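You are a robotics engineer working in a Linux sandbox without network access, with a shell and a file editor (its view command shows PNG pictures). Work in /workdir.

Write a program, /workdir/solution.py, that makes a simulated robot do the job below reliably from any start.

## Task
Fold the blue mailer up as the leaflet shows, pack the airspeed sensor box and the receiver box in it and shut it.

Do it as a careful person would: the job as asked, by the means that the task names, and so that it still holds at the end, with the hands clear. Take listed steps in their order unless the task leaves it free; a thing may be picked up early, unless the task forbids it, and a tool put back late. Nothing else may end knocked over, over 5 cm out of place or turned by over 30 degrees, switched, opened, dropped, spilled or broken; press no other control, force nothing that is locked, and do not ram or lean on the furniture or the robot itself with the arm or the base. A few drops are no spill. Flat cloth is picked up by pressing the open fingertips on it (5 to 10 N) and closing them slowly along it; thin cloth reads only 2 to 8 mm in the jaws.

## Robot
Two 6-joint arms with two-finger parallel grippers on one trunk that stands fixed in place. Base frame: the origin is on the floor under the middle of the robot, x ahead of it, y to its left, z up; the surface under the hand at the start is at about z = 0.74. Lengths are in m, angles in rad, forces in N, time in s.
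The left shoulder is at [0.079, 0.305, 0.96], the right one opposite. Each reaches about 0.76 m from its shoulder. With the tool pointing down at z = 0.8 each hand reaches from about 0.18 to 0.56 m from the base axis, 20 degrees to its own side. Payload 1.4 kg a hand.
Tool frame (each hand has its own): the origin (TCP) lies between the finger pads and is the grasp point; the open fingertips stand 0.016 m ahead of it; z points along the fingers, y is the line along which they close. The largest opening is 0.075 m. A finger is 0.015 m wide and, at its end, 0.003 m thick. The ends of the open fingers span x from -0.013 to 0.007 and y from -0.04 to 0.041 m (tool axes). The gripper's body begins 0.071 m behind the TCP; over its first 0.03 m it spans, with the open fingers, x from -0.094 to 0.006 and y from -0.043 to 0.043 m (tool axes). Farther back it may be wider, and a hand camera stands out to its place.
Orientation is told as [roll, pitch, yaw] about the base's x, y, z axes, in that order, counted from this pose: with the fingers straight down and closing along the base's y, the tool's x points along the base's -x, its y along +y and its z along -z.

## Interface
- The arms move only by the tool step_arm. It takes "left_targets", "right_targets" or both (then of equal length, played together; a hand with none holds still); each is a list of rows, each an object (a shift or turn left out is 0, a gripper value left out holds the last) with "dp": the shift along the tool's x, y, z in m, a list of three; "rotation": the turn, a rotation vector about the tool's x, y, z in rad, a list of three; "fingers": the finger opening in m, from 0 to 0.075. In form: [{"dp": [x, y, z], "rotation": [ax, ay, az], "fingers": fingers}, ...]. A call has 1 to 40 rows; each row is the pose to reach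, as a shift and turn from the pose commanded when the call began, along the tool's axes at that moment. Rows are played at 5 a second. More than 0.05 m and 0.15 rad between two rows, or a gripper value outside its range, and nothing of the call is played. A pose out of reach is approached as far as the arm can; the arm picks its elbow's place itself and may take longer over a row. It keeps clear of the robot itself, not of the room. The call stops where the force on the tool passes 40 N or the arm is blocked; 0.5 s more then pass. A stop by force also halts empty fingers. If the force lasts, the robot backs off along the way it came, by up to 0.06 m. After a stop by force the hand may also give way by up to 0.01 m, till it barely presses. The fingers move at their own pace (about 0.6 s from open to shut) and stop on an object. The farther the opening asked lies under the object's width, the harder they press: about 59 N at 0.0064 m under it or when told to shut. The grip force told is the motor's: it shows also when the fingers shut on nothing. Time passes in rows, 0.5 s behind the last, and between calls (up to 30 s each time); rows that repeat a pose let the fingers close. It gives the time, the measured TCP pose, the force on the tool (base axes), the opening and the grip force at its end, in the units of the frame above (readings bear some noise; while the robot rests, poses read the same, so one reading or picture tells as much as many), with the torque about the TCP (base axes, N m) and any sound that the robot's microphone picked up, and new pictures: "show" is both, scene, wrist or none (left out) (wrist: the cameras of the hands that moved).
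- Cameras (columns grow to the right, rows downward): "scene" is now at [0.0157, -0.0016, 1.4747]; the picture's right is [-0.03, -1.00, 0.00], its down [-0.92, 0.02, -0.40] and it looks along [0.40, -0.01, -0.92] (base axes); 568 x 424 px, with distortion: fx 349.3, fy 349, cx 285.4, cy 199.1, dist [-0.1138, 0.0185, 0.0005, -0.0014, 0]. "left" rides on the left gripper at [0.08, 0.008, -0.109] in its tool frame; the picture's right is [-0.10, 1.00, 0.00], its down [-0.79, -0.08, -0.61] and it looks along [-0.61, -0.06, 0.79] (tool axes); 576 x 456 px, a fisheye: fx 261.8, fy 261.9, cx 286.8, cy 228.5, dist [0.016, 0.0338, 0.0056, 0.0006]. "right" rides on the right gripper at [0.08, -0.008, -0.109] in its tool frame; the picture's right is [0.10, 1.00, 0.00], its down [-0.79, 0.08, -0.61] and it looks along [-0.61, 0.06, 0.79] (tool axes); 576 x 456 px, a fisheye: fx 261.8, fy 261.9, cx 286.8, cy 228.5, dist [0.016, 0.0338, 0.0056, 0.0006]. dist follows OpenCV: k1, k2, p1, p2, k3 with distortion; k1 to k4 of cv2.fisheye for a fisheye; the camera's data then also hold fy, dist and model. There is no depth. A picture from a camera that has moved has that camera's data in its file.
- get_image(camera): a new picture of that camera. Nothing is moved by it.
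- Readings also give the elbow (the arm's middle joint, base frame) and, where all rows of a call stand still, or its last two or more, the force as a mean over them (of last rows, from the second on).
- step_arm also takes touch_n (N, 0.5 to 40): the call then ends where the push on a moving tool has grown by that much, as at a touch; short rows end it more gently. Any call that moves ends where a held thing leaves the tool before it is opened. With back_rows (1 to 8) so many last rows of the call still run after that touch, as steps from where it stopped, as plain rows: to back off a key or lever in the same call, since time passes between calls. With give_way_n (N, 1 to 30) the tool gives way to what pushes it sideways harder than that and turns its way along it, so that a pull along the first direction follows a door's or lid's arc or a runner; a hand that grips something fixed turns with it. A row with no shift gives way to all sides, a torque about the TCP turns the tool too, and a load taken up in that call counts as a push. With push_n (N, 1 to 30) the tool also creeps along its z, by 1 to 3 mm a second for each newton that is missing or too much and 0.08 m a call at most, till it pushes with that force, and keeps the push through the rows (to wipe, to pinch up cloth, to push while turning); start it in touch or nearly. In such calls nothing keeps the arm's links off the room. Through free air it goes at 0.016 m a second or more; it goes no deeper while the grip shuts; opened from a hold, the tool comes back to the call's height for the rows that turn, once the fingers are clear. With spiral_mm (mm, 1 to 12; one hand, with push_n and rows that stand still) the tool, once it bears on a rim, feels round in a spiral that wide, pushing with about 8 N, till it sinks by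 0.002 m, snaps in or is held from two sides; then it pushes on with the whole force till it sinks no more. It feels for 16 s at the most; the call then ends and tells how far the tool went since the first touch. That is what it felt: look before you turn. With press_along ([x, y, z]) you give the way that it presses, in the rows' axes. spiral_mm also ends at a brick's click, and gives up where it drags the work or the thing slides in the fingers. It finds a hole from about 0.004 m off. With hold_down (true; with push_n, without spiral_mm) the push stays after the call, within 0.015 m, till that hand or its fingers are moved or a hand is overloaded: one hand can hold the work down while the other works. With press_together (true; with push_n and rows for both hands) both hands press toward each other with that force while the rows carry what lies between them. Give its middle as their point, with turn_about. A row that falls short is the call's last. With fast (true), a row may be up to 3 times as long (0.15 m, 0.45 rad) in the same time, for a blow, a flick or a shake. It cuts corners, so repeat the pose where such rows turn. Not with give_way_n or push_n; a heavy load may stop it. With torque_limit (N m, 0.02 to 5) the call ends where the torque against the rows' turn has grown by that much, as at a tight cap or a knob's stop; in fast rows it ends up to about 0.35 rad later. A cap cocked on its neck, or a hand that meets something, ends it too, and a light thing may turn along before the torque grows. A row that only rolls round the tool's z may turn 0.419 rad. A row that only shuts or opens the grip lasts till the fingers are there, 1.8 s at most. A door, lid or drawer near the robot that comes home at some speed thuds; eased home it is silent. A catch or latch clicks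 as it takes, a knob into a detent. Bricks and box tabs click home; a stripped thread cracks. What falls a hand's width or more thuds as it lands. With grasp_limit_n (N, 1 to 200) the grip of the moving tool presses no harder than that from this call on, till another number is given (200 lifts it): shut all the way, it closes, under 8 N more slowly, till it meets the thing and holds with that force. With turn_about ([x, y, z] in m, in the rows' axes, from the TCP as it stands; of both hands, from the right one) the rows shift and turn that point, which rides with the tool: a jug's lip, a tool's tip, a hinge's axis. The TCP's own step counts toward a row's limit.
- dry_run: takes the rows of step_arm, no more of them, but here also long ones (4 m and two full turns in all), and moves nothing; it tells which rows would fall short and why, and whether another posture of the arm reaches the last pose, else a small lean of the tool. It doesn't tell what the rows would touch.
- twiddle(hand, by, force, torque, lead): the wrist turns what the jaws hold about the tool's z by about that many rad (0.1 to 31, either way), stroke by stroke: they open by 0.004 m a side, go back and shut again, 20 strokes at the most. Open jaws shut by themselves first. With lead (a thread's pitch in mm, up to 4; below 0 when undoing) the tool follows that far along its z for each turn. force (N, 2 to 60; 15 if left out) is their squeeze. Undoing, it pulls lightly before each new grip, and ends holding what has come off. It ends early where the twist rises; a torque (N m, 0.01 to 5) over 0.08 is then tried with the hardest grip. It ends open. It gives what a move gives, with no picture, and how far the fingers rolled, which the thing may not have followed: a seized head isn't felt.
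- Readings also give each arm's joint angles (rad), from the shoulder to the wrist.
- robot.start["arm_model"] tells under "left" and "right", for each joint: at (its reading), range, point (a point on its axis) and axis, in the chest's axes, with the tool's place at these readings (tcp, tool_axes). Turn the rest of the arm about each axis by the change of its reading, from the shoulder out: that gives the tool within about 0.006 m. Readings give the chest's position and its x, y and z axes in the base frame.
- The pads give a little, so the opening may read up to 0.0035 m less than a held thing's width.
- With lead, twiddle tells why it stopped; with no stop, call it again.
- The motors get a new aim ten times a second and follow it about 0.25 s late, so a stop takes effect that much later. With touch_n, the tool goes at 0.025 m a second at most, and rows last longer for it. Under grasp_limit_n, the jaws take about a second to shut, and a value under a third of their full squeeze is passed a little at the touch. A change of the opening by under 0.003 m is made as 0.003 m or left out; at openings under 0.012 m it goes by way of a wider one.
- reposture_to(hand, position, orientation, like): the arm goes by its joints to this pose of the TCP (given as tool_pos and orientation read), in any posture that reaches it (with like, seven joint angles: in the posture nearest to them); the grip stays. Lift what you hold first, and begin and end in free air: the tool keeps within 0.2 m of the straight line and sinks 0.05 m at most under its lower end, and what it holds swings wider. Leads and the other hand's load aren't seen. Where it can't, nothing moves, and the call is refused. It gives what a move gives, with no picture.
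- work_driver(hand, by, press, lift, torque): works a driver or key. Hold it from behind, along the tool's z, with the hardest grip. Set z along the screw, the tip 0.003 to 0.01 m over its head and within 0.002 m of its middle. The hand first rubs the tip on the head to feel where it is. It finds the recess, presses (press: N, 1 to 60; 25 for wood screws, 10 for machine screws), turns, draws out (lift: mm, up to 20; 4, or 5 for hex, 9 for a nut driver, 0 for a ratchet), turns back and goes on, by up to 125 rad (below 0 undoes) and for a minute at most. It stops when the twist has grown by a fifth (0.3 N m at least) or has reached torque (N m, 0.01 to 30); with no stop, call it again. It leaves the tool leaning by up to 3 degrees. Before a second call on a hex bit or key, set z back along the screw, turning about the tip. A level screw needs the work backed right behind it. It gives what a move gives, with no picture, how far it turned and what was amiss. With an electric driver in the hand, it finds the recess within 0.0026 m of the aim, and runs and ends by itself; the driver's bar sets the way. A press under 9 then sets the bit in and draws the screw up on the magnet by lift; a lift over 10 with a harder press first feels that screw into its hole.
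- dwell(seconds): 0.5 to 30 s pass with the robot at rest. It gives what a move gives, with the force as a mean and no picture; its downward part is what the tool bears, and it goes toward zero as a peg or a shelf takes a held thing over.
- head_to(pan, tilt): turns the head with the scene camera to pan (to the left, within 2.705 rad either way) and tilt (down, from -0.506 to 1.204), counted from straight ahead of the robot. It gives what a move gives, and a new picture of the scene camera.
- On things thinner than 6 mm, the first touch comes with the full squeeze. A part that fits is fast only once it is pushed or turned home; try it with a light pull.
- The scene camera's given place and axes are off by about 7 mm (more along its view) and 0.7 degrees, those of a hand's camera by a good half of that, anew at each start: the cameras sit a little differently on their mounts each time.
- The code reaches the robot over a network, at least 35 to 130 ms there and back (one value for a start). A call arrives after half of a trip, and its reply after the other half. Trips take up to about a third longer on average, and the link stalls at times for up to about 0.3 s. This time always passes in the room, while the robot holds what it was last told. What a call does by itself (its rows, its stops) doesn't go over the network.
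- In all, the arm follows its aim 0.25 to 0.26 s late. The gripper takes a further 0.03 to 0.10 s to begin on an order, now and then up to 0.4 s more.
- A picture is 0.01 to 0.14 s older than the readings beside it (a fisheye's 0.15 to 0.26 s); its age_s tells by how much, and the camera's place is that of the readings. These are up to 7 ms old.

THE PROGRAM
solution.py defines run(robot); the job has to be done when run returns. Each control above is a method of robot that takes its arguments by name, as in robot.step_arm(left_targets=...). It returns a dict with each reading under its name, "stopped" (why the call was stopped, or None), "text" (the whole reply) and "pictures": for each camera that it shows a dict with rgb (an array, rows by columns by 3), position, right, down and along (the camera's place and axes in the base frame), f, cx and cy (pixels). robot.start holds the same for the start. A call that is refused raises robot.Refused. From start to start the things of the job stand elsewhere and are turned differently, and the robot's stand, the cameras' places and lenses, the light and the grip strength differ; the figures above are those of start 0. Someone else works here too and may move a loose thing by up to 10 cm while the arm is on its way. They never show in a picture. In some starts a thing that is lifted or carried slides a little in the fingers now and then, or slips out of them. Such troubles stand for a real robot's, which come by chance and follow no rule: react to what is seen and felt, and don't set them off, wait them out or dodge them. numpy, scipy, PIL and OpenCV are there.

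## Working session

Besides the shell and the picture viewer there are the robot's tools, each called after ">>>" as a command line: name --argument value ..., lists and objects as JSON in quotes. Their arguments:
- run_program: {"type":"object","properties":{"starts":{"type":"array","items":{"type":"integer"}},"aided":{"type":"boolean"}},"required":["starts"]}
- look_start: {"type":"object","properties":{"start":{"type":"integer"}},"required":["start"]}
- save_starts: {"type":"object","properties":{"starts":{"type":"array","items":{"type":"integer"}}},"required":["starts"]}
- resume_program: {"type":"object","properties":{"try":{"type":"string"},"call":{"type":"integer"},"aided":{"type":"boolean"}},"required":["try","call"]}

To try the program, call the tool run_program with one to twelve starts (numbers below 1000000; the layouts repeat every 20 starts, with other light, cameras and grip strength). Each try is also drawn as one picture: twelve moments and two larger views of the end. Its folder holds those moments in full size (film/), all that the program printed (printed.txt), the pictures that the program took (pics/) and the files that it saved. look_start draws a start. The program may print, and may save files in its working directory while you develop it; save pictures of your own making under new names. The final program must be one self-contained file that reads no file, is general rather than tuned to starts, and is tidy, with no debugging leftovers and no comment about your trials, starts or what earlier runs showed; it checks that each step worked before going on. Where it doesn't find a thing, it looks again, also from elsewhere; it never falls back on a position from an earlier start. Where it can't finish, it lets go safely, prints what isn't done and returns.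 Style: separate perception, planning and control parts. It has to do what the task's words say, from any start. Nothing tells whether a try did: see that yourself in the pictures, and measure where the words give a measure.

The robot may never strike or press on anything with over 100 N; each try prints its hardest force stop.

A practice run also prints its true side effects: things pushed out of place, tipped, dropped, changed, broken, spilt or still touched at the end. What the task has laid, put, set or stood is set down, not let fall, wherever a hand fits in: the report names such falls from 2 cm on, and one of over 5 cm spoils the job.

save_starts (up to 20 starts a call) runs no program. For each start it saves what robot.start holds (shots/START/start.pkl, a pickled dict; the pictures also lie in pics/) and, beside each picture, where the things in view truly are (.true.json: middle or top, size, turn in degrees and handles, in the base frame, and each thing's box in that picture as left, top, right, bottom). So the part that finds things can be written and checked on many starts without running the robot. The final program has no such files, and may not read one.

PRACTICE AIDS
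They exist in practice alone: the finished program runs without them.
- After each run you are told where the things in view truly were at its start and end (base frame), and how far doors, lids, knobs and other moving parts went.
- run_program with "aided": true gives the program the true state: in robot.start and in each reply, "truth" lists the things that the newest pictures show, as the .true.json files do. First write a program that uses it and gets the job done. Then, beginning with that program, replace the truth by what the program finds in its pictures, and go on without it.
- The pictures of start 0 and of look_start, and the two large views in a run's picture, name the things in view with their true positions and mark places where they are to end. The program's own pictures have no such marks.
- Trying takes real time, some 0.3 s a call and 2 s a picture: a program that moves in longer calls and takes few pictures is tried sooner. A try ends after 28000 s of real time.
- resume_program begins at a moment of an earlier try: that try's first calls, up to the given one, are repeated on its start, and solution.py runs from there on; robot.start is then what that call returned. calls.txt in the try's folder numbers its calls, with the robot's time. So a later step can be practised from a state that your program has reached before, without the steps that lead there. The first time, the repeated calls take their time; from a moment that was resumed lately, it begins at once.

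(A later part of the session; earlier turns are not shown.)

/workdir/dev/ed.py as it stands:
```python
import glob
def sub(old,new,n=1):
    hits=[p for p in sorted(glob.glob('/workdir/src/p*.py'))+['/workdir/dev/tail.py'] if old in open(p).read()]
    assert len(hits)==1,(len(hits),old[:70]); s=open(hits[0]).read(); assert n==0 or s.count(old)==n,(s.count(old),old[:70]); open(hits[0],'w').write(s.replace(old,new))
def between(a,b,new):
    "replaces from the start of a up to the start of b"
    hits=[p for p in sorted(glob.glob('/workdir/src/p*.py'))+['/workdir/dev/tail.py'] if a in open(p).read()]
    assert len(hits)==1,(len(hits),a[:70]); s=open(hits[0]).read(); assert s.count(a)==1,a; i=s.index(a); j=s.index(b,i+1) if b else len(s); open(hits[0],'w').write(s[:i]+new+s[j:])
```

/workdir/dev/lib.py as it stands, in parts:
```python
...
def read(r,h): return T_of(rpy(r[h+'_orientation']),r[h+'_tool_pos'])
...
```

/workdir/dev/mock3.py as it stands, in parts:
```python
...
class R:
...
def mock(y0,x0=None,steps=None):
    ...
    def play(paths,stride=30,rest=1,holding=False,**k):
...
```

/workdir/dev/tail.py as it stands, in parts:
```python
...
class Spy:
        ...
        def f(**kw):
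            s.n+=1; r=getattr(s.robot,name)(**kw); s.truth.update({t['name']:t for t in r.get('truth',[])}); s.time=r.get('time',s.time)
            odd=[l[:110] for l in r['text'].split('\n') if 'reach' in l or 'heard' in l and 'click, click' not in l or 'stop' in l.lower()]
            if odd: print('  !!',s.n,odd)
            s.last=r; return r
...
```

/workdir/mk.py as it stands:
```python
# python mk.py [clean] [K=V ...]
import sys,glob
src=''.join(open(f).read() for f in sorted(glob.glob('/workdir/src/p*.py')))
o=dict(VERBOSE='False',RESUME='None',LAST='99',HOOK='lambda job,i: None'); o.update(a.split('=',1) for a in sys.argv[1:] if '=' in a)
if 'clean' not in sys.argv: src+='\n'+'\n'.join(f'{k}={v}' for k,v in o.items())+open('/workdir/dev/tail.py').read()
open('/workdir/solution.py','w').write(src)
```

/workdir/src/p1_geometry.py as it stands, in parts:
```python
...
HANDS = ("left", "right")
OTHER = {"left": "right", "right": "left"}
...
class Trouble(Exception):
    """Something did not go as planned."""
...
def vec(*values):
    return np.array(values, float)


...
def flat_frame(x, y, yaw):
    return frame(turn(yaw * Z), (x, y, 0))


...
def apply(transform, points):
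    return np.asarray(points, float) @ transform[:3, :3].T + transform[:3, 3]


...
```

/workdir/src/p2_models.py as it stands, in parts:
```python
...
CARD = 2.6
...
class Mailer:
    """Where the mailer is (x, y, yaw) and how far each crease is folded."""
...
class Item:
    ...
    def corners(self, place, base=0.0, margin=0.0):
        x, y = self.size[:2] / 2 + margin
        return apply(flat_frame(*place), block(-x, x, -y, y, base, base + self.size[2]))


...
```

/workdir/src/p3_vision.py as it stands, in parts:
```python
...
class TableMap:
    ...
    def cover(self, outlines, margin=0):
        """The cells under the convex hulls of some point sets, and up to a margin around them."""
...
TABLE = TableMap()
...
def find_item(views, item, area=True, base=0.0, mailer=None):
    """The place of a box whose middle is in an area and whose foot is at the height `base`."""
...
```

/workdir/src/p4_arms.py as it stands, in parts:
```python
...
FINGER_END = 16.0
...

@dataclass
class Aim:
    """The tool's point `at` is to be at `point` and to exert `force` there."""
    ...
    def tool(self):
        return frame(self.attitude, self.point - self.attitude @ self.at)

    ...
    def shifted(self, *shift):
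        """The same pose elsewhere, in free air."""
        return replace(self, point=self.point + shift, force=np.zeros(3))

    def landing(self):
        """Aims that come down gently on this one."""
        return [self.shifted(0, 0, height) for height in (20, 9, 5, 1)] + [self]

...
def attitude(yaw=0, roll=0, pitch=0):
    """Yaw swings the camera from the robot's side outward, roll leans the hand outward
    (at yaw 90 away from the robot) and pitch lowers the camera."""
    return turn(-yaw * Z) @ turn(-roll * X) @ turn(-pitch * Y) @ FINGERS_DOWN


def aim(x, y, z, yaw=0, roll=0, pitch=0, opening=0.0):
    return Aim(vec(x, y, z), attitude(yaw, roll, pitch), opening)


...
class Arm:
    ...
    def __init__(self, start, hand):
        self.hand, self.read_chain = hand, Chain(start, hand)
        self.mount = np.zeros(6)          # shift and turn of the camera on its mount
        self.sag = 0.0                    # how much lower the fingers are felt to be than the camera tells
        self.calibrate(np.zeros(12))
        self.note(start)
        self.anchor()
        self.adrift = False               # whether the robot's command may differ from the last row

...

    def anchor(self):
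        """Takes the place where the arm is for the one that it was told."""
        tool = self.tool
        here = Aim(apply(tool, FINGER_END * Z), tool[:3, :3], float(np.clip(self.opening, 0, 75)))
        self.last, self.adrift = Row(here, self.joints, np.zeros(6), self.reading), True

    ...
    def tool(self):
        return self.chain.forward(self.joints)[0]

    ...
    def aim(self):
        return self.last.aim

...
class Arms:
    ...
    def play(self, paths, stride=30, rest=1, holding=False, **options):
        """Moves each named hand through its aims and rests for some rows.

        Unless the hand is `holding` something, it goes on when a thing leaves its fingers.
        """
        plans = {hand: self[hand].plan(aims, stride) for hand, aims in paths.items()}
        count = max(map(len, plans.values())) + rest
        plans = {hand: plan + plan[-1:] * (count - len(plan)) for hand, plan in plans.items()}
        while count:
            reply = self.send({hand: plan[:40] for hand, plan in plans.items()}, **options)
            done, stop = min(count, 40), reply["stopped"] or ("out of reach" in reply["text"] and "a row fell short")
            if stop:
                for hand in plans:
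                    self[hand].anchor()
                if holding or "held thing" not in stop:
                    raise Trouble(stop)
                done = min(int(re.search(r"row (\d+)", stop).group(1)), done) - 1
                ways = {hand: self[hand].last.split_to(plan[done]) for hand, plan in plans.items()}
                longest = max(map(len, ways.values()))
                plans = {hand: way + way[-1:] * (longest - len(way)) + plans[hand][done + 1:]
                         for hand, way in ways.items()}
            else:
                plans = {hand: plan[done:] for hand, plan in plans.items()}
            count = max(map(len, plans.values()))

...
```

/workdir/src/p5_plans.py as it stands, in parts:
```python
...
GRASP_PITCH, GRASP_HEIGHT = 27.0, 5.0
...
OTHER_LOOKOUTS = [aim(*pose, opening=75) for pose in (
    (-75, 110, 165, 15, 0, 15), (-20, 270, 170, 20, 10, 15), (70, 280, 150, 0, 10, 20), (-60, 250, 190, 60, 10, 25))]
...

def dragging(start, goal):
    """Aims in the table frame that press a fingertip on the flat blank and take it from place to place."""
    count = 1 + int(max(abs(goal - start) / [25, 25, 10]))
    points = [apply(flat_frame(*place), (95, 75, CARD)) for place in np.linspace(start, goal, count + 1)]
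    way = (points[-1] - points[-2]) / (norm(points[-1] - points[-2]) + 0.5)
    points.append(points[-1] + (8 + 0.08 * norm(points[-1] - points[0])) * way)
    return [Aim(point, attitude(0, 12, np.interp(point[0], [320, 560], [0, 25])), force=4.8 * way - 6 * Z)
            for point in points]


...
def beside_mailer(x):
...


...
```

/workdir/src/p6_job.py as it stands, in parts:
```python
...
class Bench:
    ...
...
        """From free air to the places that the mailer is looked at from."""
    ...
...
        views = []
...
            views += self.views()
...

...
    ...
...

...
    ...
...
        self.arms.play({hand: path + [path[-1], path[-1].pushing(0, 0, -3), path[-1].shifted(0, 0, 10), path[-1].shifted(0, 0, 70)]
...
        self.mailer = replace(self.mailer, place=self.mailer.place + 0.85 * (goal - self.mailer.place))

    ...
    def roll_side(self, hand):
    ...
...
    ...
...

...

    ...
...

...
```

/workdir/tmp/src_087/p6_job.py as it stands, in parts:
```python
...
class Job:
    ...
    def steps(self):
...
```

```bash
        self.arms.play({hand: [here.shifted(0, 0, 0), here.shifted(0, 0, height)]}, stride=25, rest=0)

    def withdraw(self, *hands, lookout=LOOKOUT):
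        """From free air to the places that the mailer is looked at from."""
        x, y, yaw = self.mailer.place
        stand = flat_frame(np.clip(x, 390, 450), np.clip(y, -130, 130), np.clip(yaw, -10, 10))
        self.arms.play({hand: [lookout.for_hand(hand).moved(stand)] for hand in hands}, rest=3)
        for hand in hands:
            if self.arms[hand].adrift:
                self.arms.resync(hand)

    def back_off(self, hand):
        """Lets go and draws the fingers out of wherever they are."""
        arm = self.arms[hand]
        self.grip = None
        if arm.opening < 70:
            with suppress(Trouble):
                here = arm.aim.shifted(*arm.miss).opened(min(arm.opening + 20, 75) if arm.opening > 1 else 0)
                self.arms.play({hand: [here]}, rest=4, grasp_limit_n=200)
        if arm.aim.point[2] < 135 or arm.opening < 70:
            for _ in range(2):
                with suppress(Trouble):
                    self.arms.play({hand: [arm.aim.backed(45)]}, stride=20, rest=0)
            with suppress(Trouble):
                self.lift(hand, max(110 - arm.aim.point[2], 0))

    def hold(self, hand, press):
        """Presses the mailer down with one hand."""
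        over = press.shifted(0, 0, 60 if self.mailer["front"] < 20 else 100)
        self.hover(hand, *[over.shifted(-45, 0, 10)] * self.wings_in(), over)
        self.holder = hand
        self.move(hand, press.shifted(0, 0, 25), rest=0)
        self.move(hand, *replace(press, point=press.point + 2 * Z).landing(), rest=2)
        if self.arms[hand].miss[2] > 10:
            raise Trouble("something is under the finger that holds the mailer")

    def let_go(self, height=105):
        hand, self.holder = self.holder, None
        self.lift(hand, height)
        if self.wings_in():
            self.arms.play({hand: [self.arms[hand].aim.shifted(-45, 0, 5)]}, rest=0)

    def wings_in(self):
        return self.mailer["left wing"] + self.mailer["right wing"] > 60

    # Looking

    def views(self, hands=HANDS):
        return [View(self.arms, hand, self.arms.picture(hand)) for hand in hands]

    def expect(self, hand, **changes):
        """Notes where creases should now stand: the likeliest angle, the least and the most."""
        changes = named(hand, **changes)
        self.mailer = self.mailer.folded({name: angles[0] for name, angles in changes.items()})
        self.doubts.update({name: angles[1:] for name, angles in changes.items()})

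    def look(self, views):
        """Updates the mailer and returns how far it is from where it was."""
        before, lift = self.mailer.place, 0.2 if self.grip is None else 2
        found, share = follow_mailer(views, self.mailer, self.doubts, lift)
        if share < 0.35:
            found, share = search_mailer(views, self.mailer, self.doubts, lift)
        if share < 0.3:
            raise Trouble("the mailer is not to be made out")
        shift = norm((found.place - before) * [1, 1, 2])
        if len(views) == 1 and shift < 6:
            found = replace(found, place=(found.place + before) / 2)
        self.mailer, self.doubts = found, {}
        return shift

    def glance(self, hand, most=30):
        """Makes sure with one camera that the mailer is about where it was."""
        shift = self.look(self.views([hand]))
        if shift > most:
            raise Trouble("the mailer has moved")
        return shift

    def hover(self, hand, *aims):
        """Brings a hand over its work, following the mailer if that has shifted a little."""
        for _ in range(3):
            self.move(hand, *aims, rest=3)
            if self.glance(hand) < 8:
                return
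            aims = aims[-1:]
        raise Trouble("the mailer does not keep its place")

    def look_round(self):
        """Views from the lookouts and from elsewhere."""
        views = []
        for lookout in OTHER_LOOKOUTS + [LOOKOUT]:
            self.withdraw(*HANDS, lookout=lookout)
            views += self.views()
        return views

    def take_stock(self):
        """Brings both hands clear and finds out how things stand."""
        if self.holder:
            self.withdraw(OTHER[self.holder])
            self.let_go()
        self.withdraw(*HANDS)
        views = self.views()
        try:
            self.look(views)
        except Trouble:
            self.look(self.look_round())
        for item in self.items:
            if not item.packed and (item.place is None or has_left(views, item)):
                item.place = find_item(self.look_round(), item, self.clear, mailer=self.mailer)
                item.packed = self.holds(item.place)

    def holds(self, place):
        """Whether a place is within the mailer's walls."""
        x, y, _ = apply(inv(self.mailer.pose), [*place[:2], 0])
        return self.mailer["front"] > 60 and abs(x) < WALL_X - 15 and abs(y) < SIDE_Y - 20

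    # The boxes

    def sight(self, item, hand, base=0.0):
        """Finds a box that is near a hand and returns how far it is from where it was thought to be."""
        before, item.place = item.place, None
        item.place = find_item(self.views([hand]), item, TABLE.around(before, 130) & self.clear, base)
        return item.place[:2] - before[:2]

    def pick(self, item):
        """Takes a box and returns the hand that holds it."""
        hand = choose_hand(self.arms, item.place)
        if not hand:
            raise Trouble(f"the {item} is out of reach")
        arm = self.arms[hand]
        way = self.placed(hand, [beside_mailer(item.place[0] - self.mailer.place[0])]) * (self.mailer["back"] > 15)
        self.arms.play({hand: [each.opened(75) for each in way + [grasp(hand, item.place, 75)]]}, rest=3)
        if norm(self.sight(item, hand)) > 25:
            raise Trouble(f"the {item} has moved")
        jaws = grasp(hand, item.place, GRASP_HEIGHT).opened(item.size[1] + 20)
        self.arms.play({hand: [jaws.shifted(0, 0, 30), *jaws.landing()]}, rest=2)
        if arm.miss[2] > 7 or norm(self.sight(item, hand)) > 8:
            raise Trouble(f"the {item} is not between the fingers")
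        self.arms.play({hand: [jaws.opened(0)]}, rest=4, grasp_limit_n=10)
        self.check_grip(hand, item)
        return hand

    def check_grip(self, hand, item):
        if abs(self.arms[hand].opening - item.size[1]) > 6:
            item.place = None
            raise Trouble(f"the {item} is not in the jaws")

    def carry(self, hand, item, way):
        """Takes the held box straight up and along a way."""
        here = self.arms[hand].aim
        item.place = None
        self.arms.play({hand: [here.shifted(0, 0, way[0].point[2] - here.point[2]), *way]}, stride=22, rest=3, holding=True)
        self.check_grip(hand, item)

    def set_down(self, hand, item, jaws, clearance):
        self.arms.play({hand: jaws.pushing(0, 0, -1).landing()}, stride=20, rest=2, holding=True)
        self.check_grip(hand, item)
        self.arms.play({hand: [jaws.opened(item.size[1] + clearance)]}, rest=2, grasp_limit_n=200)
        self.lift(hand, 100)
        item.place = grasped_place(jaws)


# ----------------------------------------------------------------------------------------
# The job: its steps and their order
# ----------------------------------------------------------------------------------------

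MOST_TRIES = 4


class Job(Bench):
    """Does whatever the state of the mailer and the boxes calls for next."""

    def __init__(self, robot):
        super().__init__(robot)
        self.flat_place = self.work_place = None
        self.latched = []       # the sides whose tabs have clicked home
        self.tries = Counter()

    # Getting ready

    def survey(self):
        """Finds everything on the table and calibrates the arms on the flat blank."""
        views = []
        for pose in SURVEY:
            self.arms.play({hand: [pose.for_hand(hand)] for hand in HANDS}, rest=3)
            views += self.views()
        for hand in HANDS:
            fit_mount([view for view in views if view.arm is self.arms[hand]])
        blank, share = find_blank(views)
        for arm in self.arms.arm.values():
            if share < 0.7:
                arm.calibrate(0 * arm.errors)
            arm.restate()
        if share < 0.7:
            raise Trouble("the blank is not to be made out")
        for item in self.items:
            item.place = find_item(views, item)
        self.mailer, self.clear = blank, find_clear_table(views, blank, self.items)
        self.flat_place, self.work_place = choose_places(self.clear)
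        self.feel_table()

    def press_blank(self, goal):
        """Sets a fingertip of each hand on the flat blank and returns their ways to a place."""
        paths = {hand: [each.for_hand(hand) for each in dragging(self.mailer.place * flip, goal * flip)]
                 for hand, flip in zip(HANDS, (vec(1, 1, 1), vec(1, -1, -1)))}
        self.arms.play({hand: [path[0].shifted(0, 0, 50)] for hand, path in paths.items()}, rest=0)
        self.arms.play({hand: path[0].pushing(0, 0, -6).landing() for hand, path in paths.items()}, rest=2)
        return paths

    def feel_table(self):
        """Takes the fingertips' height from a touch."""
        paths = self.press_blank(self.mailer.place)
        for arm in self.arms.arm.values():
            arm.sag += np.clip(arm.miss[2] - 1.2, -5, 5)
            arm.calibrate(arm.errors)
            arm.restate()
        self.arms.play({hand: [path[0].shifted(0, 0, 70)] for hand, path in paths.items()}, rest=0)

    def set_aside(self, item):
        spot = self.better_spot(item)
        hand = self.pick(item)
        jaws = grasp(hand, spot, GRASP_HEIGHT)
        self.carry(hand, item, [jaws.shifted(0, 0, 24)])
        self.set_down(hand, item, jaws, 20)
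        self.leave_box(hand)

    def leave_box(self, hand):
        if self.mailer["back"] > 15:
            self.move(hand, beside_mailer(-20).opened(75), rest=0)

    def drag_blank(self):
        goal = self.flat_place
        self.arms.play({hand: path + [path[-1], path[-1].pushing(0, 0, -3), path[-1].shifted(0, 0, 10), path[-1].shifted(0, 0, 70)]
                        for hand, path in self.press_blank(goal).items()}, rest=0)
        self.mailer = replace(self.mailer, place=self.mailer.place + 0.85 * (goal - self.mailer.place))

    def shift_mailer(self):
        """Slides the mailer back to its place by its front wall."""
        jaws = astride_front_wall(self.mailer["front"])
        hand = HANDS[int(self.mailer.place[1] + 4 * self.mailer.place[2] < 0)]
        self.hover(hand, jaws.backed(75).shifted(-20, 40, 0).opened(45), jaws.backed(60).opened(45))
        self.move(hand, jaws.opened(45), stride=20)
        self.move(hand, jaws, rest=4)
        self.mailer = replace(self.mailer, place=self.work_place)
        self.move(hand, jaws.pushing(0, 0, -0.5), stride=12, rest=3, holding=True)
        self.move(hand, jaws.opened(30), rest=3)
        self.move(hand, jaws.opened(30).backed(70), rest=0)

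    # The back and front walls

    def pry(self, hand, pry):
        self.hover(hand, pry.hover().shifted(0, 0, 40), pry.hover())
        self.move(hand, *pry.touch(), rest=0)
        _, out, height = self.arms[hand].miss @ self.mailer.pose[:3, :3] * [1, SIGN[hand], 1]
        self.move(hand, *pry.lift(out, height), rest=3)

    def pry_wing(self):
        self.hold("right", HOLD_LID)
        self.pry("left", PRY_WING)
        self.expect("left", wing=(11, -3, 35))

    def take_wing(self):
        """Pinches the lid's left wing."""
        back, lid, wing = (self.mailer[name] for name in ("back", "lid", "left wing"))
        if back < 15:
            self.hover("left", scooping_wing(147, 50))
            self.move("left", *scooping_wing(144, 1, 0.5).landing(), rest=0)
            self.move("left", scooping_wing(119, 1, 0.5), stride=10)
            self.move("left", on_wing(0, 42, 119, -1, 4, 24, 12), on_wing(0, 42, 109, -1, 14, 24, 12), stride=8)
            self.move("left", on_wing(0, 42, z=7, opening=14), on_wing(0, 42), stride=4, rest=4)
        else:
            jaws = on_wing(back, wing, opening=45, lid=lid)
            self.move("left", aim(20, 220, 130, 0, 40, 0, 45), jaws.backed(65), jaws, stride=20)
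            self.move("left", jaws.opened(0), rest=4)
        if not 1.2 < self.arms["left"].opening < 4:
            raise Trouble("the wing is not in the jaws")
        self.grip = GRIP_X + self.arms["left"].miss @ self.mailer.pose[:3, 0] + 3

    def raise_back_wall(self):
        """Lifts the back wall by the wing, and slides the mailer by it to where it is folded."""
        back = self.mailer["back"]
        self.hold("right", HOLD_FLAT_FLOOR)
        self.take_wing()
        self.expect("left", back=(60, 0, 85), lid=(12, -5, 30), wing=(15, -5, 40))
        path = [angles for angles in ((10, 36), (22, 30), (34, 25), (47, 21), (60, 17)) if angles[0] > back] + [(72, 15)]
        self.move("left", *(carrying_wing(self.grip, *angles) for angles in path), holding=True)
        self.move("left", carrying_wing(self.grip, 72, 15, 0), holding=True)
        self.let_go(80)
        goal = carrying_wing(self.grip, 72, 15, 0).shifted(16, 0, -4).pushing(1, 0, 0)
        self.arms.play({"left": [self.arms["left"].aim.pushing(0, 0, -1), goal.moved(flat_frame(*self.work_place + [8, 0, -4]))]},
                       stride=15, rest=2, holding=True)
        self.mailer = Mailer(self.work_place + [12, 0, 0], self.mailer.angles)

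    def tilt_floor(self):
        """Bends the front wall's crease by raising the floor while that wall is held on the table."""
        grip = self.grip
        self.hold("right", HOLD_FRONT_WALL)
        self.move("left", *(tilting(grip, *angles) for angles in (
            (0, 68, 15), (15, 62, 14), (30, 55, 12), (45, 45, 11), (60, 35, 10), (78, 22, 8))), holding=True)
        self.move("left", *(tilting(grip, *angles) for angles in ((60, 35, 10), (45, 45, 11), (34, 50, 12))), holding=True)
        self.let_go(70)
        self.move("left", tilting(grip, 17, 58, 14), tilting(grip, 0, 64, 15).shifted(4, 0, -3), holding=True)
        self.expect("left", front=(34, 0, 50), back=(58, 45, 80), lid=(6, -5, 20))

    def fold_back_wall(self):
        self.raise_back_wall()
        if self.mailer["front"] < 20:
            self.tilt_floor()
        self.withdraw("right")
        self.glance("right", most=45)
        grip = self.grip
        self.hold("right", HOLD_SIDE_FLAP)
        path = ((70, 14, 0), (82, 12, 2), (95, 7, 5), (108, 2, 5), (120, -3, 5), (132, -5, 5))
        ways = [self.mailer.pose[:3, :3] @ turn(-back * Y) @ Z for back, _, _ in path]
        self.arms.track("left", self.placed("left", [carrying_wing(grip, back, wing, 1, down) for back, wing, down in path]),
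                        3, [np.outer(way, way) for way in ways], holding=True)
        self.move("left", carrying_wing(grip, 143, -5, 1, 10), holding=True)
        self.arms.wait(30)
        last = carrying_wing(grip, 88, -3, 0)
        self.move("left", carrying_wing(grip, 122, -5, 0.5), carrying_wing(grip, 104, -5, 0.2), last, holding=True)
        self.move("left", last.opened(50), rest=3)
        self.grip = None
        self.move("left", last.opened(50).backed(45), aim(20, 200, 130, 0, 40, 0, 50), rest=0)
        self.expect("left", back=(84, 30, 95), lid=(0, -10, 45), wing=(2, -10, 25), front=(self.mailer["front"], 0, 90))

    def fold_front_wall(self, hand="right"):
        self.hold(OTHER[hand], HOLD_FLOOR_BACK)
        self.glance(hand, most=12)
        front = self.mailer["front"]
        start = at_front_edge(front, 18, gap=12)
        self.move(hand, aim(-110, 100, 100, 90, -10, 15), start.shifted(0, 0, 40), start)
        self.arms.track(hand, self.placed(hand, [
            at_front_edge(front, 18), *(at_front_edge(angle, depth) for angle, depth in ((50, 15), (68, 12)) if angle > front + 5),
            on_front_wall(80, pitch=40), *map(on_front_wall, (92, 104, 116, 128, 138)), on_front_wall(142, 2.5)]), 4)
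        self.arms.wait(30)
        self.move(hand, on_front_wall(120, 0.4), on_front_wall(95, 0.2), on_front_wall(70, 0))
        self.lift(hand, 60)
        self.expect(hand, front=(84, 0, 95), back=(self.mailer["back"], 55, 95))

    # The sides

    def fold_ears(self, hand):
        self.hold(OTHER[hand], HOLD_FLOOR)
        self.glance(hand, most=12)
        self.move(hand, BESIDE_EARS, rest=0)
        for wall in self.open_ears(hand):
            fold, leave = folding_ear(wall, self.mailer[wall])
            self.move(hand, *fold[:3], rest=2)
            self.move(hand, *fold[3:6], stride=12, rest=0)
            self.move(hand, *fold[6:], stride=12)
            self.arms.wait(25)
            self.move(hand, *leave, stride=20)
            self.expect(hand, **{wall: (75, 50, 95), wall + "_ear": (96, -10, 120)})
        self.move(hand, BESIDE_EARS, rest=0)

    def straighten_walls(self, hand):
        self.hold(OTHER[hand], HOLD_FLOOR)
        self.glance(hand, most=12)
        self.move(hand, BESIDE_EARS, rest=0)
        for wall in self.leaning_walls():
            self.move(hand, *straightening(wall), stride=20)
            self.expect(hand, **{wall: (84, 50, 95)})
        self.move(hand, BESIDE_EARS, rest=0)

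    def fold_side(self, hand):
        """Raises a side's outer wall, rolls its inner wall over the ears and presses its tabs home."""
        self.hold(OTHER[hand], HOLD_FLOOR)
        self.glance(hand, most=12)
        for _ in range(3):
            if self.mailer[hand + " outer"] < 15 and self.bend(hand) < 8:
                self.pry(hand, PRY_SIDE)
                self.expect(hand, inner=(15, -3, 45), top=(2, 0, 6))
                self.glance(hand)
        self.arms.play({self.holder: [self.arms[self.holder].aim.pushing(0, 0, -13)]}, rest=0)
        if self.mailer[hand + " outer"] < 84 or self.bend(hand) < 150:
            self.roll_side(hand)
        if self.latch_side(hand):
            self.latched.append(hand)
            self.mailer = self.mailer.folded(named(hand, top=80, inner=99, back_ear=90, front_ear=90))
            self.expect(hand, outer=(90, 40, 95))
        else:
            self.expect(hand, outer=(48, -3, 95), top=(50, 0, 85), inner=(64, -3, 110))
        self.expect(hand, front=(88, 60, 95), back=(88, 60, 95))

    def roll_side(self, hand):
        outer, bend = self.mailer[hand + " outer"], self.bend(hand)
        if outer < 15:
            self.move(hand, scooping_side(240, 45), scooping_side(238, 8))
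            self.move(hand, scooping_side(234, 1, 2), scooping_side(214, 1, 2), scooping_side(207, 10), under_side(20, 6, 18), stride=12)
            self.move(hand, *raising_side(20), stride=20)
        elif bend < 70:
            start = under_side(outer, 8, bend - 8)
            self.move(hand, start.shifted(0, 45, 30), start.shifted(0, 30, -5), start, *raising_side(outer), stride=20)
        else:
            start = round_side(outer, 18, bend - 18, 38)
            wide = start.shifted(0, 0, 10).opened(min(start.opening + 22, 75))
            self.move(hand, wide.backed(70), wide, start, round_side((outer + 87) / 2, 18, bend - 18, 38), stride=20)
        for step in rolling_side(bend - 15):
            self.move(hand, step, stride=20, rest=0)
        self.move(hand, astride_side(30, 26, 83, 3), astride_side(17, 28, 82, 3), stride=10, rest=2)

    def latch_side(self, hand):
        """Squeezes a rolled side and pushes it down; tells whether its tabs clicked."""
        arm, clicks = self.arms[hand], self.arms.clicks
        self.arms.play({self.holder: [self.arms[self.holder].aim.shifted(0, 0, 7)]})
        if arm.aim.point[2] > 63:
            self.move(hand, astride_side(95, 40, 84), astride_side(17, 40, 84), stride=20)
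        for pinch in (30, 200, 200):
            self.move(hand, astride_side(17, 0, 88), rest=9, grasp_limit_n=pinch)
            if arm.opening < 10.5:
                break
            self.move(hand, astride_side(14, 24, 84, 2), rest=3)
        for pinch in (5, 8, 5):
            self.move(hand, astride_side(17, 14), astride_side(36, 14), stride=8, rest=2, grasp_limit_n=200)
            self.move(hand, astride_side(36, 0), rest=6)
            self.move(hand, astride_side(36, 0), rest=3, grasp_limit_n=pinch)
            for down in range(2 * pinch - 2, 2 * pinch + 14, 3):
                self.move(hand, astride_side(36, 0, down=down), rest=2)
                if self.arms.clicks > clicks or arm.miss[2] < -18:
                    break
            self.move(hand, astride_side(36 + arm.miss[2], 0), rest=1)
            if self.arms.clicks > clicks:
                break
        self.move(hand, astride_side(arm.aim.point[2], 30), rest=3, grasp_limit_n=200)
        self.move(hand, astride_side(95, 30))
        return self.arms.clicks > clicks

    # Packing and shutting

    def fold_wing(self, hand):
        self.hold(OTHER[hand], HOLD_FLOOR_FRONT)
        self.glance(hand, most=12)
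        near, fold, leave = folding_wing(self.mailer[hand + " wing"])
        self.move(hand, *near)
        self.move(hand, *fold)
        self.arms.wait(15)
        self.move(hand, *leave, rest=0)
        self.expect(hand, wing=(98, -5, 125), lid=(-2, -20, 20))

    def pack(self, item):
        passage = beside_mailer(item.place[0] - self.mailer.place[0])
        hand = self.pick(item)
        *way, jaws = self.placed(hand, [passage, *packing()])
        self.carry(hand, item, way)
        self.views([hand])
        self.set_down(hand, item, jaws, 7)
        self.arms.play({hand: [self.arms[hand].aim.opened(60)]}, rest=2)
        self.views([hand])
        item.packed = True
        self.arms.play({hand: [self.arms[hand].aim.shifted(-70, 0, 15)]}, rest=0)

    def fold_tuck(self):
        hand, tuck = HANDS[int(self.mailer.place[1] < 0)], self.mailer["tuck"]
        jaws = on_tuck(tuck, self.mailer["lid"], 40)
        self.move(hand, aim(0, 170, 260, 90, 0, 45, 40), jaws.backed(60), jaws)
        self.move(hand, jaws.opened(0), rest=4)
        self.move(hand, *(on_tuck(angle, lid, down=4) for angle, lid in ((20, 2), (45, 5), (65, 8), (82, 9)) if angle > tuck))
        self.arms.wait(10)
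        self.move(hand, on_tuck(50, 4, down=1))
        self.move(hand, on_tuck(50, 4, 40), rest=3)
        self.move(hand, on_tuck(50, 4, 40).backed(70), rest=0)
        self.expect(hand, tuck=(40, -5, 80), lid=(0, -15, 20))

    def shut_lid(self):
        hand, lid = HANDS[int(self.mailer.place[1] < 0)], self.mailer["lid"]
        if lid < 60:
            near, shut = shutting(lid, self.mailer["tuck"])
        else:
            near, shut = [on_lid(lid, 5, 40, gap=70), on_lid(lid, 5, 40, gap=10)], [on_lid(90, 10, 40, 3), on_lid(90, 10, 40, 8)]
        self.move(hand, *near)
        self.move(hand, *shut, rest=3)
        self.move(hand, on_lid(90, 10, 40), on_lid(90, 10, 40, gap=60), rest=0)
        self.expect(hand, lid=(91, -8, 95), tuck=(88, 20, 110))

    # How things stand

    def is_at(self, place, tolerances):
        return (abs(self.mailer.place - place) < tolerances).all()

    def is_flat(self):
        return self.mailer["back"] < 15

    def better_spot(self, item):
        """Where to set a box that is in the way of the next steps; None if it is not, or if there is no room."""
        needed = wanted = work_zone(self.work_place)
        if self.is_flat():
            needed = wanted = wanted | flat_zone(self.flat_place)
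            if not self.is_at(self.flat_place, FLAT_TOLERANCES):
                needed = drag_zone(self.mailer.place, self.flat_place)
        if item.packed or len(self.latched) == 2 or not (TABLE.cover([item.corners(item.place, margin=-5)]) & needed).any():
            return None
        others = [other.corners(other.place) for other in self.items if other is not item]
        clear = self.clear & ~TABLE.cover([*others, *self.mailer.faces()], 4)
        spot = choose_spot(self.arms, item, clear, needed | wanted)
        return choose_spot(self.arms, item, clear, needed) if spot is None else spot

    def open_ears(self, hand):
        flat_side = self.mailer[hand + " outer"] < 15
        return [wall for wall in ("back", "front") if flat_side and self.mailer[f"{hand} {wall} ear"] < 80]

    def leaning_walls(self):
        return [wall for wall in ("back", "front") if self.mailer[wall] < 81]

    def bend(self, hand):
        """How far a side's inner wall is turned against its outer wall."""
        return self.mailer[hand + " top"] + self.mailer[hand + " inner"]

    def open_steps(self):
        """The steps that are still needed, in their order, each with its arguments."""
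        if self.mailer is None:
            yield self.survey,
            return
        mailer = self.mailer
        self.latched = [hand for hand in self.latched if mailer[hand + " outer"] > 80]
        for item in self.items:
            if self.tries[self.title(self.set_aside, item)] < MOST_TRIES and self.better_spot(item) is not None:
                yield self.set_aside, item
        if self.is_flat() and not self.is_at(self.flat_place, FLAT_TOLERANCES):
            yield self.drag_blank,
        if self.is_flat() and mailer["left wing"] < 7:
            yield self.pry_wing,
        in_place = self.is_at(self.work_place, WORK_TOLERANCES)
        if mailer["back"] < 62 or mailer["front"] < (20 if in_place else 62) and not self.near_work_place():
            yield self.fold_back_wall,
        if mailer["front"] < 62:
            yield self.fold_front_wall,
        if not in_place and mailer["lid"] < 60:
            yield self.shift_mailer,
        for hand in HANDS[::-1]:
            if self.open_ears(hand):
                yield self.fold_ears, hand
        flat_sides = [hand for hand in HANDS if mailer[hand + " outer"] < 15]
        if self.leaning_walls() and flat_sides and self.tries[self.title(self.straighten_walls, flat_sides[0])] < 2:
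            yield self.straighten_walls, flat_sides[0]
        for hand in HANDS:
            if hand not in self.latched:
                yield self.fold_side, hand
        for hand in HANDS:
            if mailer[hand + " wing"] < 87 and not any(item.packed for item in self.items):
                yield self.fold_wing, hand
        for item in self.items:
            if not item.packed:
                yield self.pack, item
        if mailer["tuck"] < 30:
            yield self.fold_tuck,
        if mailer["lid"] < 87:
            yield self.shut_lid,

    @staticmethod
    def title(step, *arguments):
        return " ".join([step.__name__.replace("_", " "), *(f"({each})" for each in arguments)])

    def attempt(self, step, *arguments):
        """Does a step, gets clear if it goes wrong, and looks at what came of it."""
        title = self.title(step, *arguments)
        self.tries[title] += 1
        if self.tries[title] > (2 * MOST_TRIES if step in (self.drag_blank, self.shift_mailer) else MOST_TRIES):
            raise Trouble(f"{title} does not succeed")
        try:
            step(*arguments)
        except Trouble as trouble:
            print(f"{title}: {trouble}")
            for hand in HANDS:
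                if hand != self.holder:
                    self.back_off(hand)
            self.doubt_all()
        if self.mailer is not None:
            self.take_stock()

    def doubt_all(self):
        """Any crease that is not locked may have moved."""
        if len(self.latched) < 2:
            self.doubts.update(front=(-3, 95), back=(-3, 95))
        self.doubts.update(lid=(-20, 95), tuck=(-5, 110))
        for hand in HANDS:
            self.doubts.update(named(hand, wing=(-8, 120)))
            if hand not in self.latched and self.mailer and self.mailer["front"] > 60:
                self.doubts.update(named(hand, back_ear=(-10, 120), front_ear=(-10, 120),
                                         outer=(-3, 95), top=(0, 85), inner=(-3, 110)))


def run(robot):
    job = Job(robot)
    try:
        while step := next(job.open_steps(), None):
            job.attempt(*step)
    except Trouble as trouble:
        for hand in HANDS:
            job.back_off(hand)
        print(f"Gave up: {trouble}.")
E
python - <<'E'
exec(open('/workdir/dev/ed.py').read())
sub('''        if mailer["back"] < 62 or mailer["front"] < (20 if in_place else 62) and not self.near_work_place():
''','''        strayed = not self.is_at(self.work_place, 2 * WORK_TOLERANCES)
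        if mailer["back"] < 62 or mailer["front"] < (62 if strayed else 20):
''')
sub('''        in_place = self.is_at(self.work_place, WORK_TOLERANCES)
''','')
sub('''        if not in_place and mailer["lid"] < 60:''','''        if not self.is_at(self.work_place, WORK_TOLERANCES) and mailer["lid"] < 60:''')
sub('''WORK_X, WING_YAW, GRIP_X = 409.0, 5.0, 188.0
''','''WORK_X, WING_YAW, GRIP_X = 409.0, 5.0, 188.0
FLAT_TOLERANCES, WORK_TOLERANCES = vec(9, 15, 4), vec(14, 25, 7)
''')
sub('''def choose_hand(''','''def grasped_place(jaws):
    """The place of the box that is held at such an aim."""
    along = -jaws.attitude[:2, 0] / norm(jaws.attitude[:2, 0])
    return np.r_[jaws.point[:2] + 9 * along, np.degrees(np.arctan2(along[1], along[0]))]


def choose_hand(''')
sub('''    return aim(x, 250, 95, 0, 0, GRASP_PITCH)''','''    return aim(min(x, 130), 250, 95, 0, 0, GRASP_PITCH)''')
sub('''OTHER_LOOKOUTS = [''','''BESIDE_EARS = aim(0, 190, 100, 20, 42, 10)
OTHER_LOOKOUTS = [''')
# dev tail
sub('''_views=Job.views''','''_views=Bench.views''')
sub('''Job.views=views''','''Bench.views=views''')
sub("items=[i.place for i in s.items],","items=[i.place for i in s.items],tool={h:s.arms[h].tool for h in HANDS},")
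between('''_look=Job.look''','''_play=Arms.play''','''_look=Bench.look
def look(s,V):
    doubts=dict(s.doubts); before=s.mailer.place; d=_look(s,V); spy=s.arms.robot; place,ang=true_mailer(spy.truth); DEV['known'].update(ang)
    DEV['looks'][-1]['result']=(s.mailer.place,dict(s.mailer.angles)); note=''
    if place is not None:
        e=s.mailer.place-gauged(place); bad={k:v for k,v in ang.items() if abs(s.mailer[k]-v)>7}
        if norm(e*[1,1,2])>6: note+=f' PLACE-ERR{e}'
        if bad: note+=' TRUE '+fmt(bad,bad)+' EST '+fmt(s.mailer.angles,bad)
    DEV['line']=f"({s.mailer.place[0]:.0f} {s.mailer.place[1]:.0f} {s.mailer.place[2]:.0f}) "+fmt({**s.mailer.angles,**ang},doubts)
    if note or VERBOSE: print(f'  look {spy.n}',DEV['line'],note)
    return d
Bench.look=look
''')
between('''    if RESUME:
''','''def plain(o):''','''    if RESUME:
        name=RESUME[0] if isinstance(RESUME[0],str) else [n for n in RESUME if n[0].split('start')[1]==os.getcwd().split('start')[1]][0]
        name,n=RESUME if isinstance(name,str) else name
        old=pickle.load(open(f'/workdir/runs/{name}/dev.pkl','rb')); spy.start=old['start']; job=Job(spy); spy.n=n
        DEV.update(G=old['G'],states={k:v for k,v in old['states'].items() if k<=spy.n}); first,state=DEV['states'][spy.n]; thaw(job,state)
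    else: job=Job(spy)
    DEV['start']={k:v for k,v in spy.start.items() if k!='pictures'}
    try:
        for i in range(first,first+LAST):
            DEV['states'][spy.n]=(i,freeze(job)); step=HOOK(job,i-first) or next(job.open_steps(),None)
            if not step: print('DONE',spy.n,f't{spy.time:.0f}'); break
            DEV['step']=step[0].__name__+''.join(' '+getattr(a,'colour',str(a)) for a in step[1:]); n0=spy.n; DEV['line']=''
            try: job.attempt(*step)
            finally: print(f'{DEV["step"]} @{n0}',DEV['line'])
            if step[0].__name__=='survey' and job.mailer:
                place,_=true_mailer(spy.truth)
                if place is not None: DEV['G']=job.mailer.pose@inv(flat_frame(*place))
        DEV['states'][spy.n]=(i+1,freeze(job))
    except Exception as e: print('FAILED',spy.n,repr(e),'' if isinstance(e,Trouble) else traceback.format_exc()[-900:])
    finally:
        DEV['cal']={h:(job.arms[h].errors,job.arms[h].mount,job.arms[h].sag) for h in HANDS}; DEV['clear']=job.clear; pickle.dump(DEV,open('dev.pkl','wb'))
''')
sub("    if isinstance(o,list): return [plain(v) for v in o]\n","    if isinstance(o,Counter): return copy(o)\n    if isinstance(o,list): return [plain(v) for v in o]\n")
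sub("    if isinstance(o,list): return [rich(v) for v in o]\n","    if isinstance(o,Counter): return copy(o)\n    if isinstance(o,list): return [rich(v) for v in o]\n")
sub("import pickle,time,traceback,glob","import pickle,time,traceback,glob,os")
sub("odd=[l[:110] for l in r['text'].split('\\n') if 'reach' in l or 'heard' in l or 'stop' in l.lower()]","odd=[l[:110] for l in r['text'].split('\\n') if 'reach' in l or 'heard' in l and 'click, click' not in l or 'stop' in l.lower()]")
E
sed -i "s/o=dict(CHEAT='True',VERBOSE='False',RESUME='None',LAST='99')/o=dict(VERBOSE='False',RESUME='None',LAST='99',HOOK='lambda job,i: None')/" mk.py
sed -i "s/for h in HANDS: A\[h\].calibrate(D\['cal'\]\[h\]\[0\]); A\[h\].mount=D\['cal'\]\[h\]\[1\]/for h in HANDS: A[h].sag=(D['cal'][h]+(0,))[2]; A[h].calibrate(D['cal'][h][0]); A[h].mount=D['cal'][h][1]/" dev/real.py
sed -i 's/m,share,sd=follow_mailer(V,Mailer(\*L\[.prior.\]),L\[.doubts.\],lift)/m,share=follow_mailer(V,Mailer(*L["prior"]),L["doubts"],lift)/; s/seen.get(k),sd\[k\])/seen.get(k),0)/' dev/ev.py
python mk.py && python -c "import solution" && cat dev/mock3.py dev/chk.py
```

```text
# python dev/mock3.py y0 [x0]: plays all steps after the survey on ideal arms; reports reach, chest and hand gaps
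import sys; sys.path.insert(0,'/workdir/dev')
import geo,numpy as np
exec(open('/workdir/dev/real.py').read())
def M(T): T=T.copy(); T[:3,3]=T[:3,3]/1000+[0,0,.74]; return T
st=pickle.load(open('/workdir/shots/9/start.pkl','rb'))
class R:
    start=st; Refused=RuntimeError
def mock(y0,x0=None,steps=None):
    job=Job(R()); A=job.arms; W={}
    def play(paths,stride=30,rest=1,holding=False,**k):
        plans={h:A[h].plan(a,stride) for h,a in paths.items()}; n=max(map(len,plans.values())); W['t']=W.get('t',0)+.2*(n+rest)+.6
        for i in range(n-1,-1,-2):
            rows=[plans[h][min(i,len(plans[h])-1)] if h in plans else A[h].last for h in HANDS]; T=[A[h].chain.forward(r.joints)[0] for h,r in zip(HANDS,rows)]
            for h,r,t in zip(HANDS,rows,T):
                if h in plans:
                    W['lean']=max(W.get('lean',(0,)),(round(norm(turn_vector(t[:3,:3].T@r.aim.attitude))),h[0]))
                    if t[0,3]<330: W['chest']=min(W.get('chest',(99,)),(geo.chest(M(t),r.aim.opening/1000),h[0]))
            if norm(T[0][:3,3]-T[1][:3,3])<220: W['gap']=min(W.get('gap',(99,)),geo.handgap(M(T[0]),rows[0].aim.opening/1000,M(T[1]),rows[1].aim.opening/1000))
        for h,p in plans.items():
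            A[h].last=p[-1]; A[h].joints=p[-1].joints; A[h].opening=max(p[-1].aim.opening,W.get('w',2.2))
    A.play=play; A.wait=lambda s:W.update(t=W['t']+s)
    def look(*a,**k): job.doubts={}; return 0
    job.look=look; job.views=lambda *a:None; globals()['find_item']=lambda v,i,**k:i.place
    job.flat_place=vec(268,y0,5); job.work_place=vec(x0 or WORK_X,y0,0); job.mailer=Mailer(job.flat_place); job.withdraw(*HANDS)
    job.items[0].place=vec(545,y0+215,0); job.items[1].place=vec(510,y0-200,90); total=0
    for i,(f,*a) in enumerate(job.steps()):
        if i<2: continue
        W.clear(); e=''
        if f.__name__=='pack': W['w']=a[0].size[1]
        try: f(*a)
        except Trouble as t: e=str(t)
        total+=W.pop('t',0); W.pop('w',0)
        o={k:v for k,v in W.items() if (k=='lean' and v[0]>2) or (k=='chest' and v[0]<10) or (k=='gap' and v[0]<15)}
        if o or e: print(y0,i,f.__name__,a if f.__name__!='pack' else '',o,e)
    print('time',round(total))
for y in sys.argv[1].split(','): mock(float(y),float(sys.argv[2]) if len(sys.argv)>2 else None)
import sys; sys.path.insert(0,'/workdir/dev')
import geo,numpy as np
exec(open('/workdir/dev/real.py').read())
def M(a,h='left'): T=a.for_hand(h).tool.copy(); T[:3,3]/=1000; return T
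def gap(a,b): return geo.handgap(M(a),a.opening/1000,M(b,'right'),b.opening/1000)
def clr(a,ang,h='left',lim=8): return geo.clear(M(a,h),a.opening/1000,ang,lim/1000)
ST=pickle.load(open('/workdir/shots/9/start.pkl','rb')); AR=Arms(Still(ST))
def comp(a,h='left',x0=420,y0=0):
    g=a.for_hand(h).moved(flat_frame(x0,y0,0)); j,_,lean=AR[h].chain.inverse(g.tool,READY_JOINTS,g.at,6); t,p,ax=AR[h].chain.forward(j)
    L=np.cross(ax,apply(t,g.at)-p); return (L.T*np.radians(1)/JOINT_STIFFNESS)@L,j,lean
```

```bash
cd /workdir && python - <<'E'
exec(open('/workdir/dev/ed.py').read())
sub('''                item.place = find_item(self.look_round(), item, self.clear, mailer=self.mailer)
                item.packed = self.holds(item.place)
''','''                views = self.look_round()
                with suppress(Trouble):
                    item.place = find_item(views, item, self.clear, mailer=self.mailer)
                    item.packed = self.holds(item.place)
                views = views[-2:]
''')
sub('''        if item.packed or len(self.latched) == 2 or not (TABLE.cover([item.corners(item.place, margin=-5)]) & needed).any():
            return None
        others = [other.corners(other.place) for other in self.items if other is not item]
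''','''        if item.place is None or len(self.latched) == 2 or not (TABLE.cover([item.corners(item.place, margin=-5)]) & needed).any():
            return None
        others = [other.corners(other.place) for other in self.items if other is not item and other.place is not None]
''')
sub('''        passage = beside_mailer(item.place[0]''','''        if item.place is None:
            raise Trouble(f"the {item} is not to be seen")
        passage = beside_mailer(item.place[0]''')
sub('''        self.grip = None
        if arm.opening < 70:
''','''        self.grip = None
        if arm.opening - arm.aim.opening > 30:
            with suppress(Trouble):
                self.arms.play({hand: arm.aim.shifted(0, 0, GRASP_HEIGHT + CARD - arm.aim.point[2]).landing()}, stride=15)
        if arm.opening < 70:
''')
sub('''        if self.mailer[hand + " outer"] < 84 or self.bend(hand) < 150:
            self.roll_side(hand)
        if self.latch_side(hand):
''','''        stands = self.mailer[hand + " outer"] > 84
        if not stands:
            self.roll_side(hand)
        if self.latch_side(hand) or stands:
''')
sub('''        here = Aim(apply(tool, FINGER_END * Z), tool[:3, :3], float(np.clip(self.opening, 0, 75)))
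''','''        here = Aim(apply(tool, FINGER_END * Z), tool[:3, :3], opening)
''')
sub('''    def anchor(self):''','''    def anchor(self, opening):''')
sub('''        self.anchor()
        self.adrift''','''        self.anchor(self.opening)
        self.adrift''')
sub('''                    self[hand].anchor()
''','''                    self[hand].anchor(self[hand].aim.opening if holding else self[hand].opening)
''')
s=open('dev/mock3.py').read()
s=s.replace("job.look=look; job.views=lambda *a:None; globals()['find_item']=lambda v,i,**k:i.place","job.look=look; job.views=lambda *a:None; job.sight=lambda *a:vec(0,0); globals()['has_left']=lambda *a:False; job.better_spot=lambda i:None; L=job.latch_side; job.latch_side=lambda h:L(h) or True")
s=s.replace("""    for i,(f,*a) in enumerate(job.steps()):
        if i<2: continue
""","""    for i in range(40):
        if steps: f,*a=steps(job,i) or [None]
        else: f,*a=next(job.open_steps(),[None])
        if not f: break
""").replace("try: f(*a)","try: f(*a); job.take_stock()").replace("except Trouble as t: e=str(t)","except Trouble as t: print(y0,f.__name__,a,t); break")
s=s.replace("for y in sys.argv[1]","if len(sys.argv)>1:\n  for y in sys.argv[1]")
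open('dev/mock3.py','w').write(s)
E
python dev/mock3.py -100,70; cat > tmp/z.py <<'E'
import sys; sys.argv=sys.argv[:1]
exec(open('/workdir/dev/mock3.py').read())
BOX=dict(front=88,back=88,**{f'{h} {k}':v for h in HANDS for k,v in {'outer':90,'top':80,'inner':99,'back ear':90,'front ear':90}.items()})
def S(job,i):
    y0=job.work_place[1]; P=lambda *d:job.work_place+d
    T=[(P(0,0,0),BOX,(job.look_round,)),(P(-100,0,20),BOX,(job.shift_mailer,)),(P(100,0,-20),BOX,(job.shift_mailer,)),(P(0,100,-20),BOX,(job.shift_mailer,)),(P(0,-100,20),BOX,(job.shift_mailer,)),(P(-70,-70,-20),BOX,(job.shift_mailer,)),(P(70,70,20),BOX,(job.shift_mailer,)),
     (P(0,0,0),dict(back=40,front=0),(job.fold_back_wall,)),(P(90,0,0),dict(back=84,front=34),(job.fold_back_wall,)),(P(-90,0,0),dict(back=84,front=34),(job.fold_back_wall,)),
     (P(0,0,0),{**BOX,'left outer':45,'left top':50,'left inner':63},(job.fold_side,'left')),(P(0,0,0),{**BOX,'right outer':45,'right top':50,'right inner':63},(job.fold_side,'right')),(P(0,0,0),{**BOX,'right outer':45,'right top':5,'right inner':20},(job.fold_side,'right')),
     (P(8,0,0),{**BOX,'lid':48,'tuck':70},(job.shut_lid,)),(P(20,0,0),{**BOX,'lid':80,'tuck':88},(job.shut_lid,)),(P(14,25,7),{**BOX,'lid':0,'tuck':40},(job.shut_lid,)),(P(14,-25,-7),{**BOX,'lid':0,'tuck':40},(job.shut_lid,))]
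    if i<len(T): job.mailer=Mailer(*T[i][:2]); return T[i][2]
for y in (-88,0,66): mock(y,None,S)
E
python tmp/z.py
```

```text
-100.0 12 fold_tuck [] {'lean': (9, 'r')} 
time 780
70.0 1 fold_back_wall [] {'lean': (7, 'l')} 
70.0 12 fold_tuck [] {'lean': (10, 'l')} 
time 780Traceback (most recent call last):
  File "/workdir/tmp/z.py", line 11, in <module>
    for y in (-88,0,66): mock(y,None,S)
                         ~~~~^^^^^^^^^^
  File "<string>", line 33, in mock
  File "/workdir/src/p6_job.py", line 128, in look_round
    views += self.views()
TypeError: 'NoneType' object is not iterable
```

```bash
cd /workdir && sed -i 's/job.views=lambda \*a:None/job.views=lambda *a:[]/' dev/mock3.py && python tmp/z.py
```

```text
-88 3 shift_mailer [] {'gap': (-15, 'fin-', 'body')} 
-88 4 shift_mailer [] {'lean': (4, 'r')} 
-88 7 fold_back_wall [] {'lean': (9, 'l')} 
time 691
0 1 shift_mailer [] {'chest': (0, 'l')} 
0 fold_back_wall [] a place is out of the left arm's reach
time 101
66 1 shift_mailer [] {'chest': (0, 'l')} 
66 4 shift_mailer [] {'gap': (-9, 'body', 'root+')} 
66 7 fold_back_wall [] {'lean': (22, 'l')} 
66 8 fold_back_wall [] {'lean': (10, 'l')} 
66 9 fold_back_wall [] {'lean': (11, 'l')} 
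time 691
```

```bash
cd /workdir && python - <<'E'
exec(open('/workdir/dev/ed.py').read())
between('''def dragging(''','''@dataclass
class Pry''','''def dragging(start, goal, flat):
    """Aims in the table frame that press a fingertip on the mailer and take it from place to place."""
    count = 1 + int(max(abs(goal - start) / [25, 25, 10]))
    spot = (95, 75, CARD) if flat else (0, 180, CARD)
    points = [apply(flat_frame(*place), spot) for place in np.linspace(start, goal, count + 1)]
    way = (points[-1] - points[-2]) / (norm(points[-1] - points[-2]) + 0.5)
    points.append(points[-1] + (8 + 0.08 * norm(points[-1] - points[0])) * way)
    return [Aim(point, attitude(0, 12, np.interp(point[0], [320, 560], [0, 25])), force=4.8 * way - 6 * Z)
            for point in points]


''')
sub("for each in dragging(self.mailer.place * flip, goal * flip)]","for each in dragging(self.mailer.place * flip, goal * flip, self.is_flat())]")
sub('''    def drag_blank(self):
        goal = self.flat_place
''','''    def drag_mailer(self):
        goal = self.right_place()
''')
sub("step in (self.drag_blank, self.shift_mailer)","step in (self.drag_mailer, self.shift_mailer)")
sub('''        hand = HANDS[int(self.mailer.place[1] + 4 * self.mailer.place[2] < 0)]
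''','''        hand = HANDS[int(self.mailer.place[1] < 4 * self.mailer.place[2])]
        self.withdraw(OTHER[hand], lookout=OTHER_LOOKOUTS[-1])
''')
between('''    def is_at(self''','''    def better_spot''','''    def is_flat(self):
        return self.mailer["back"] < 15

    def right_place(self):
        """Where the next step needs the mailer."""
        if self.mailer["back"] >= 62:
            return self.work_place
        return self.flat_place if self.is_flat() else (self.flat_place + self.work_place) / 2

    def is_in_place(self):
        return (abs(self.mailer.place - self.right_place()) < ((9, 15, 4) if self.is_flat() else (14, 25, 7))).all()

''')
sub("            if not self.is_at(self.flat_place, FLAT_TOLERANCES):","            if not self.is_in_place():")
between('''        if self.is_flat() and not self.is_at(''','''        for hand in HANDS[::-1]:''','''        if not self.is_in_place() and mailer["lid"] < 60:
            yield self.drag_mailer if mailer["front"] < 62 else self.shift_mailer,
        if self.is_flat() and mailer["left wing"] < 7:
            yield self.pry_wing,
        if mailer["back"] < 62 or mailer["front"] < 20:
            yield self.fold_back_wall,
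        if mailer["front"] < 62:
            yield self.fold_front_wall,
''')
sub('''FLAT_TOLERANCES, WORK_TOLERANCES = vec(9, 15, 4), vec(14, 25, 7)
''','')
s=open('tmp/z.py').read()
s=s.replace("(P(0,0,0),dict(back=40,front=0),(job.fold_back_wall,)),(P(90,0,0),dict(back=84,front=34),(job.fold_back_wall,)),(P(-90,0,0),dict(back=84,front=34),(job.fold_back_wall,)),","(P(0,0,0),dict(back=40,front=0),(job.drag_mailer,)),(P(-60,0,2),dict(back=40,front=0),(job.fold_back_wall,)),(P(90,0,0),dict(back=84,front=34),(job.drag_mailer,)),(P(-90,0,10),dict(back=84,front=34),(job.drag_mailer,)),(P(0,0,0),dict(back=84,front=4),(job.fold_back_wall,)),")
open('tmp/z.py','w').write(s)
E
python tmp/z.py; python mk.py
```

```text
-88 4 shift_mailer [] {'lean': (4, 'r')} 
-88 10 drag_mailer [] {'chest': (6, 'l')} 
time 665
0 8 fold_back_wall [] {'lean': (10, 'l')} 
0 10 drag_mailer [] {'chest': (6, 'l')} 
time 666
66 8 fold_back_wall [] {'lean': (17, 'l')} 
66 10 drag_mailer [] {'chest': (6, 'l')} 
66 11 fold_back_wall [] {'lean': (7, 'l')} 
time 666
```

```bash
cd /workdir && python - <<'E'
exec(open('/workdir/dev/ed.py').read())
sub("else (self.flat_place + self.work_place) / 2","else self.flat_place + [35, 0, 0]")
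E
python mk.py
```

```text
(no output)
```

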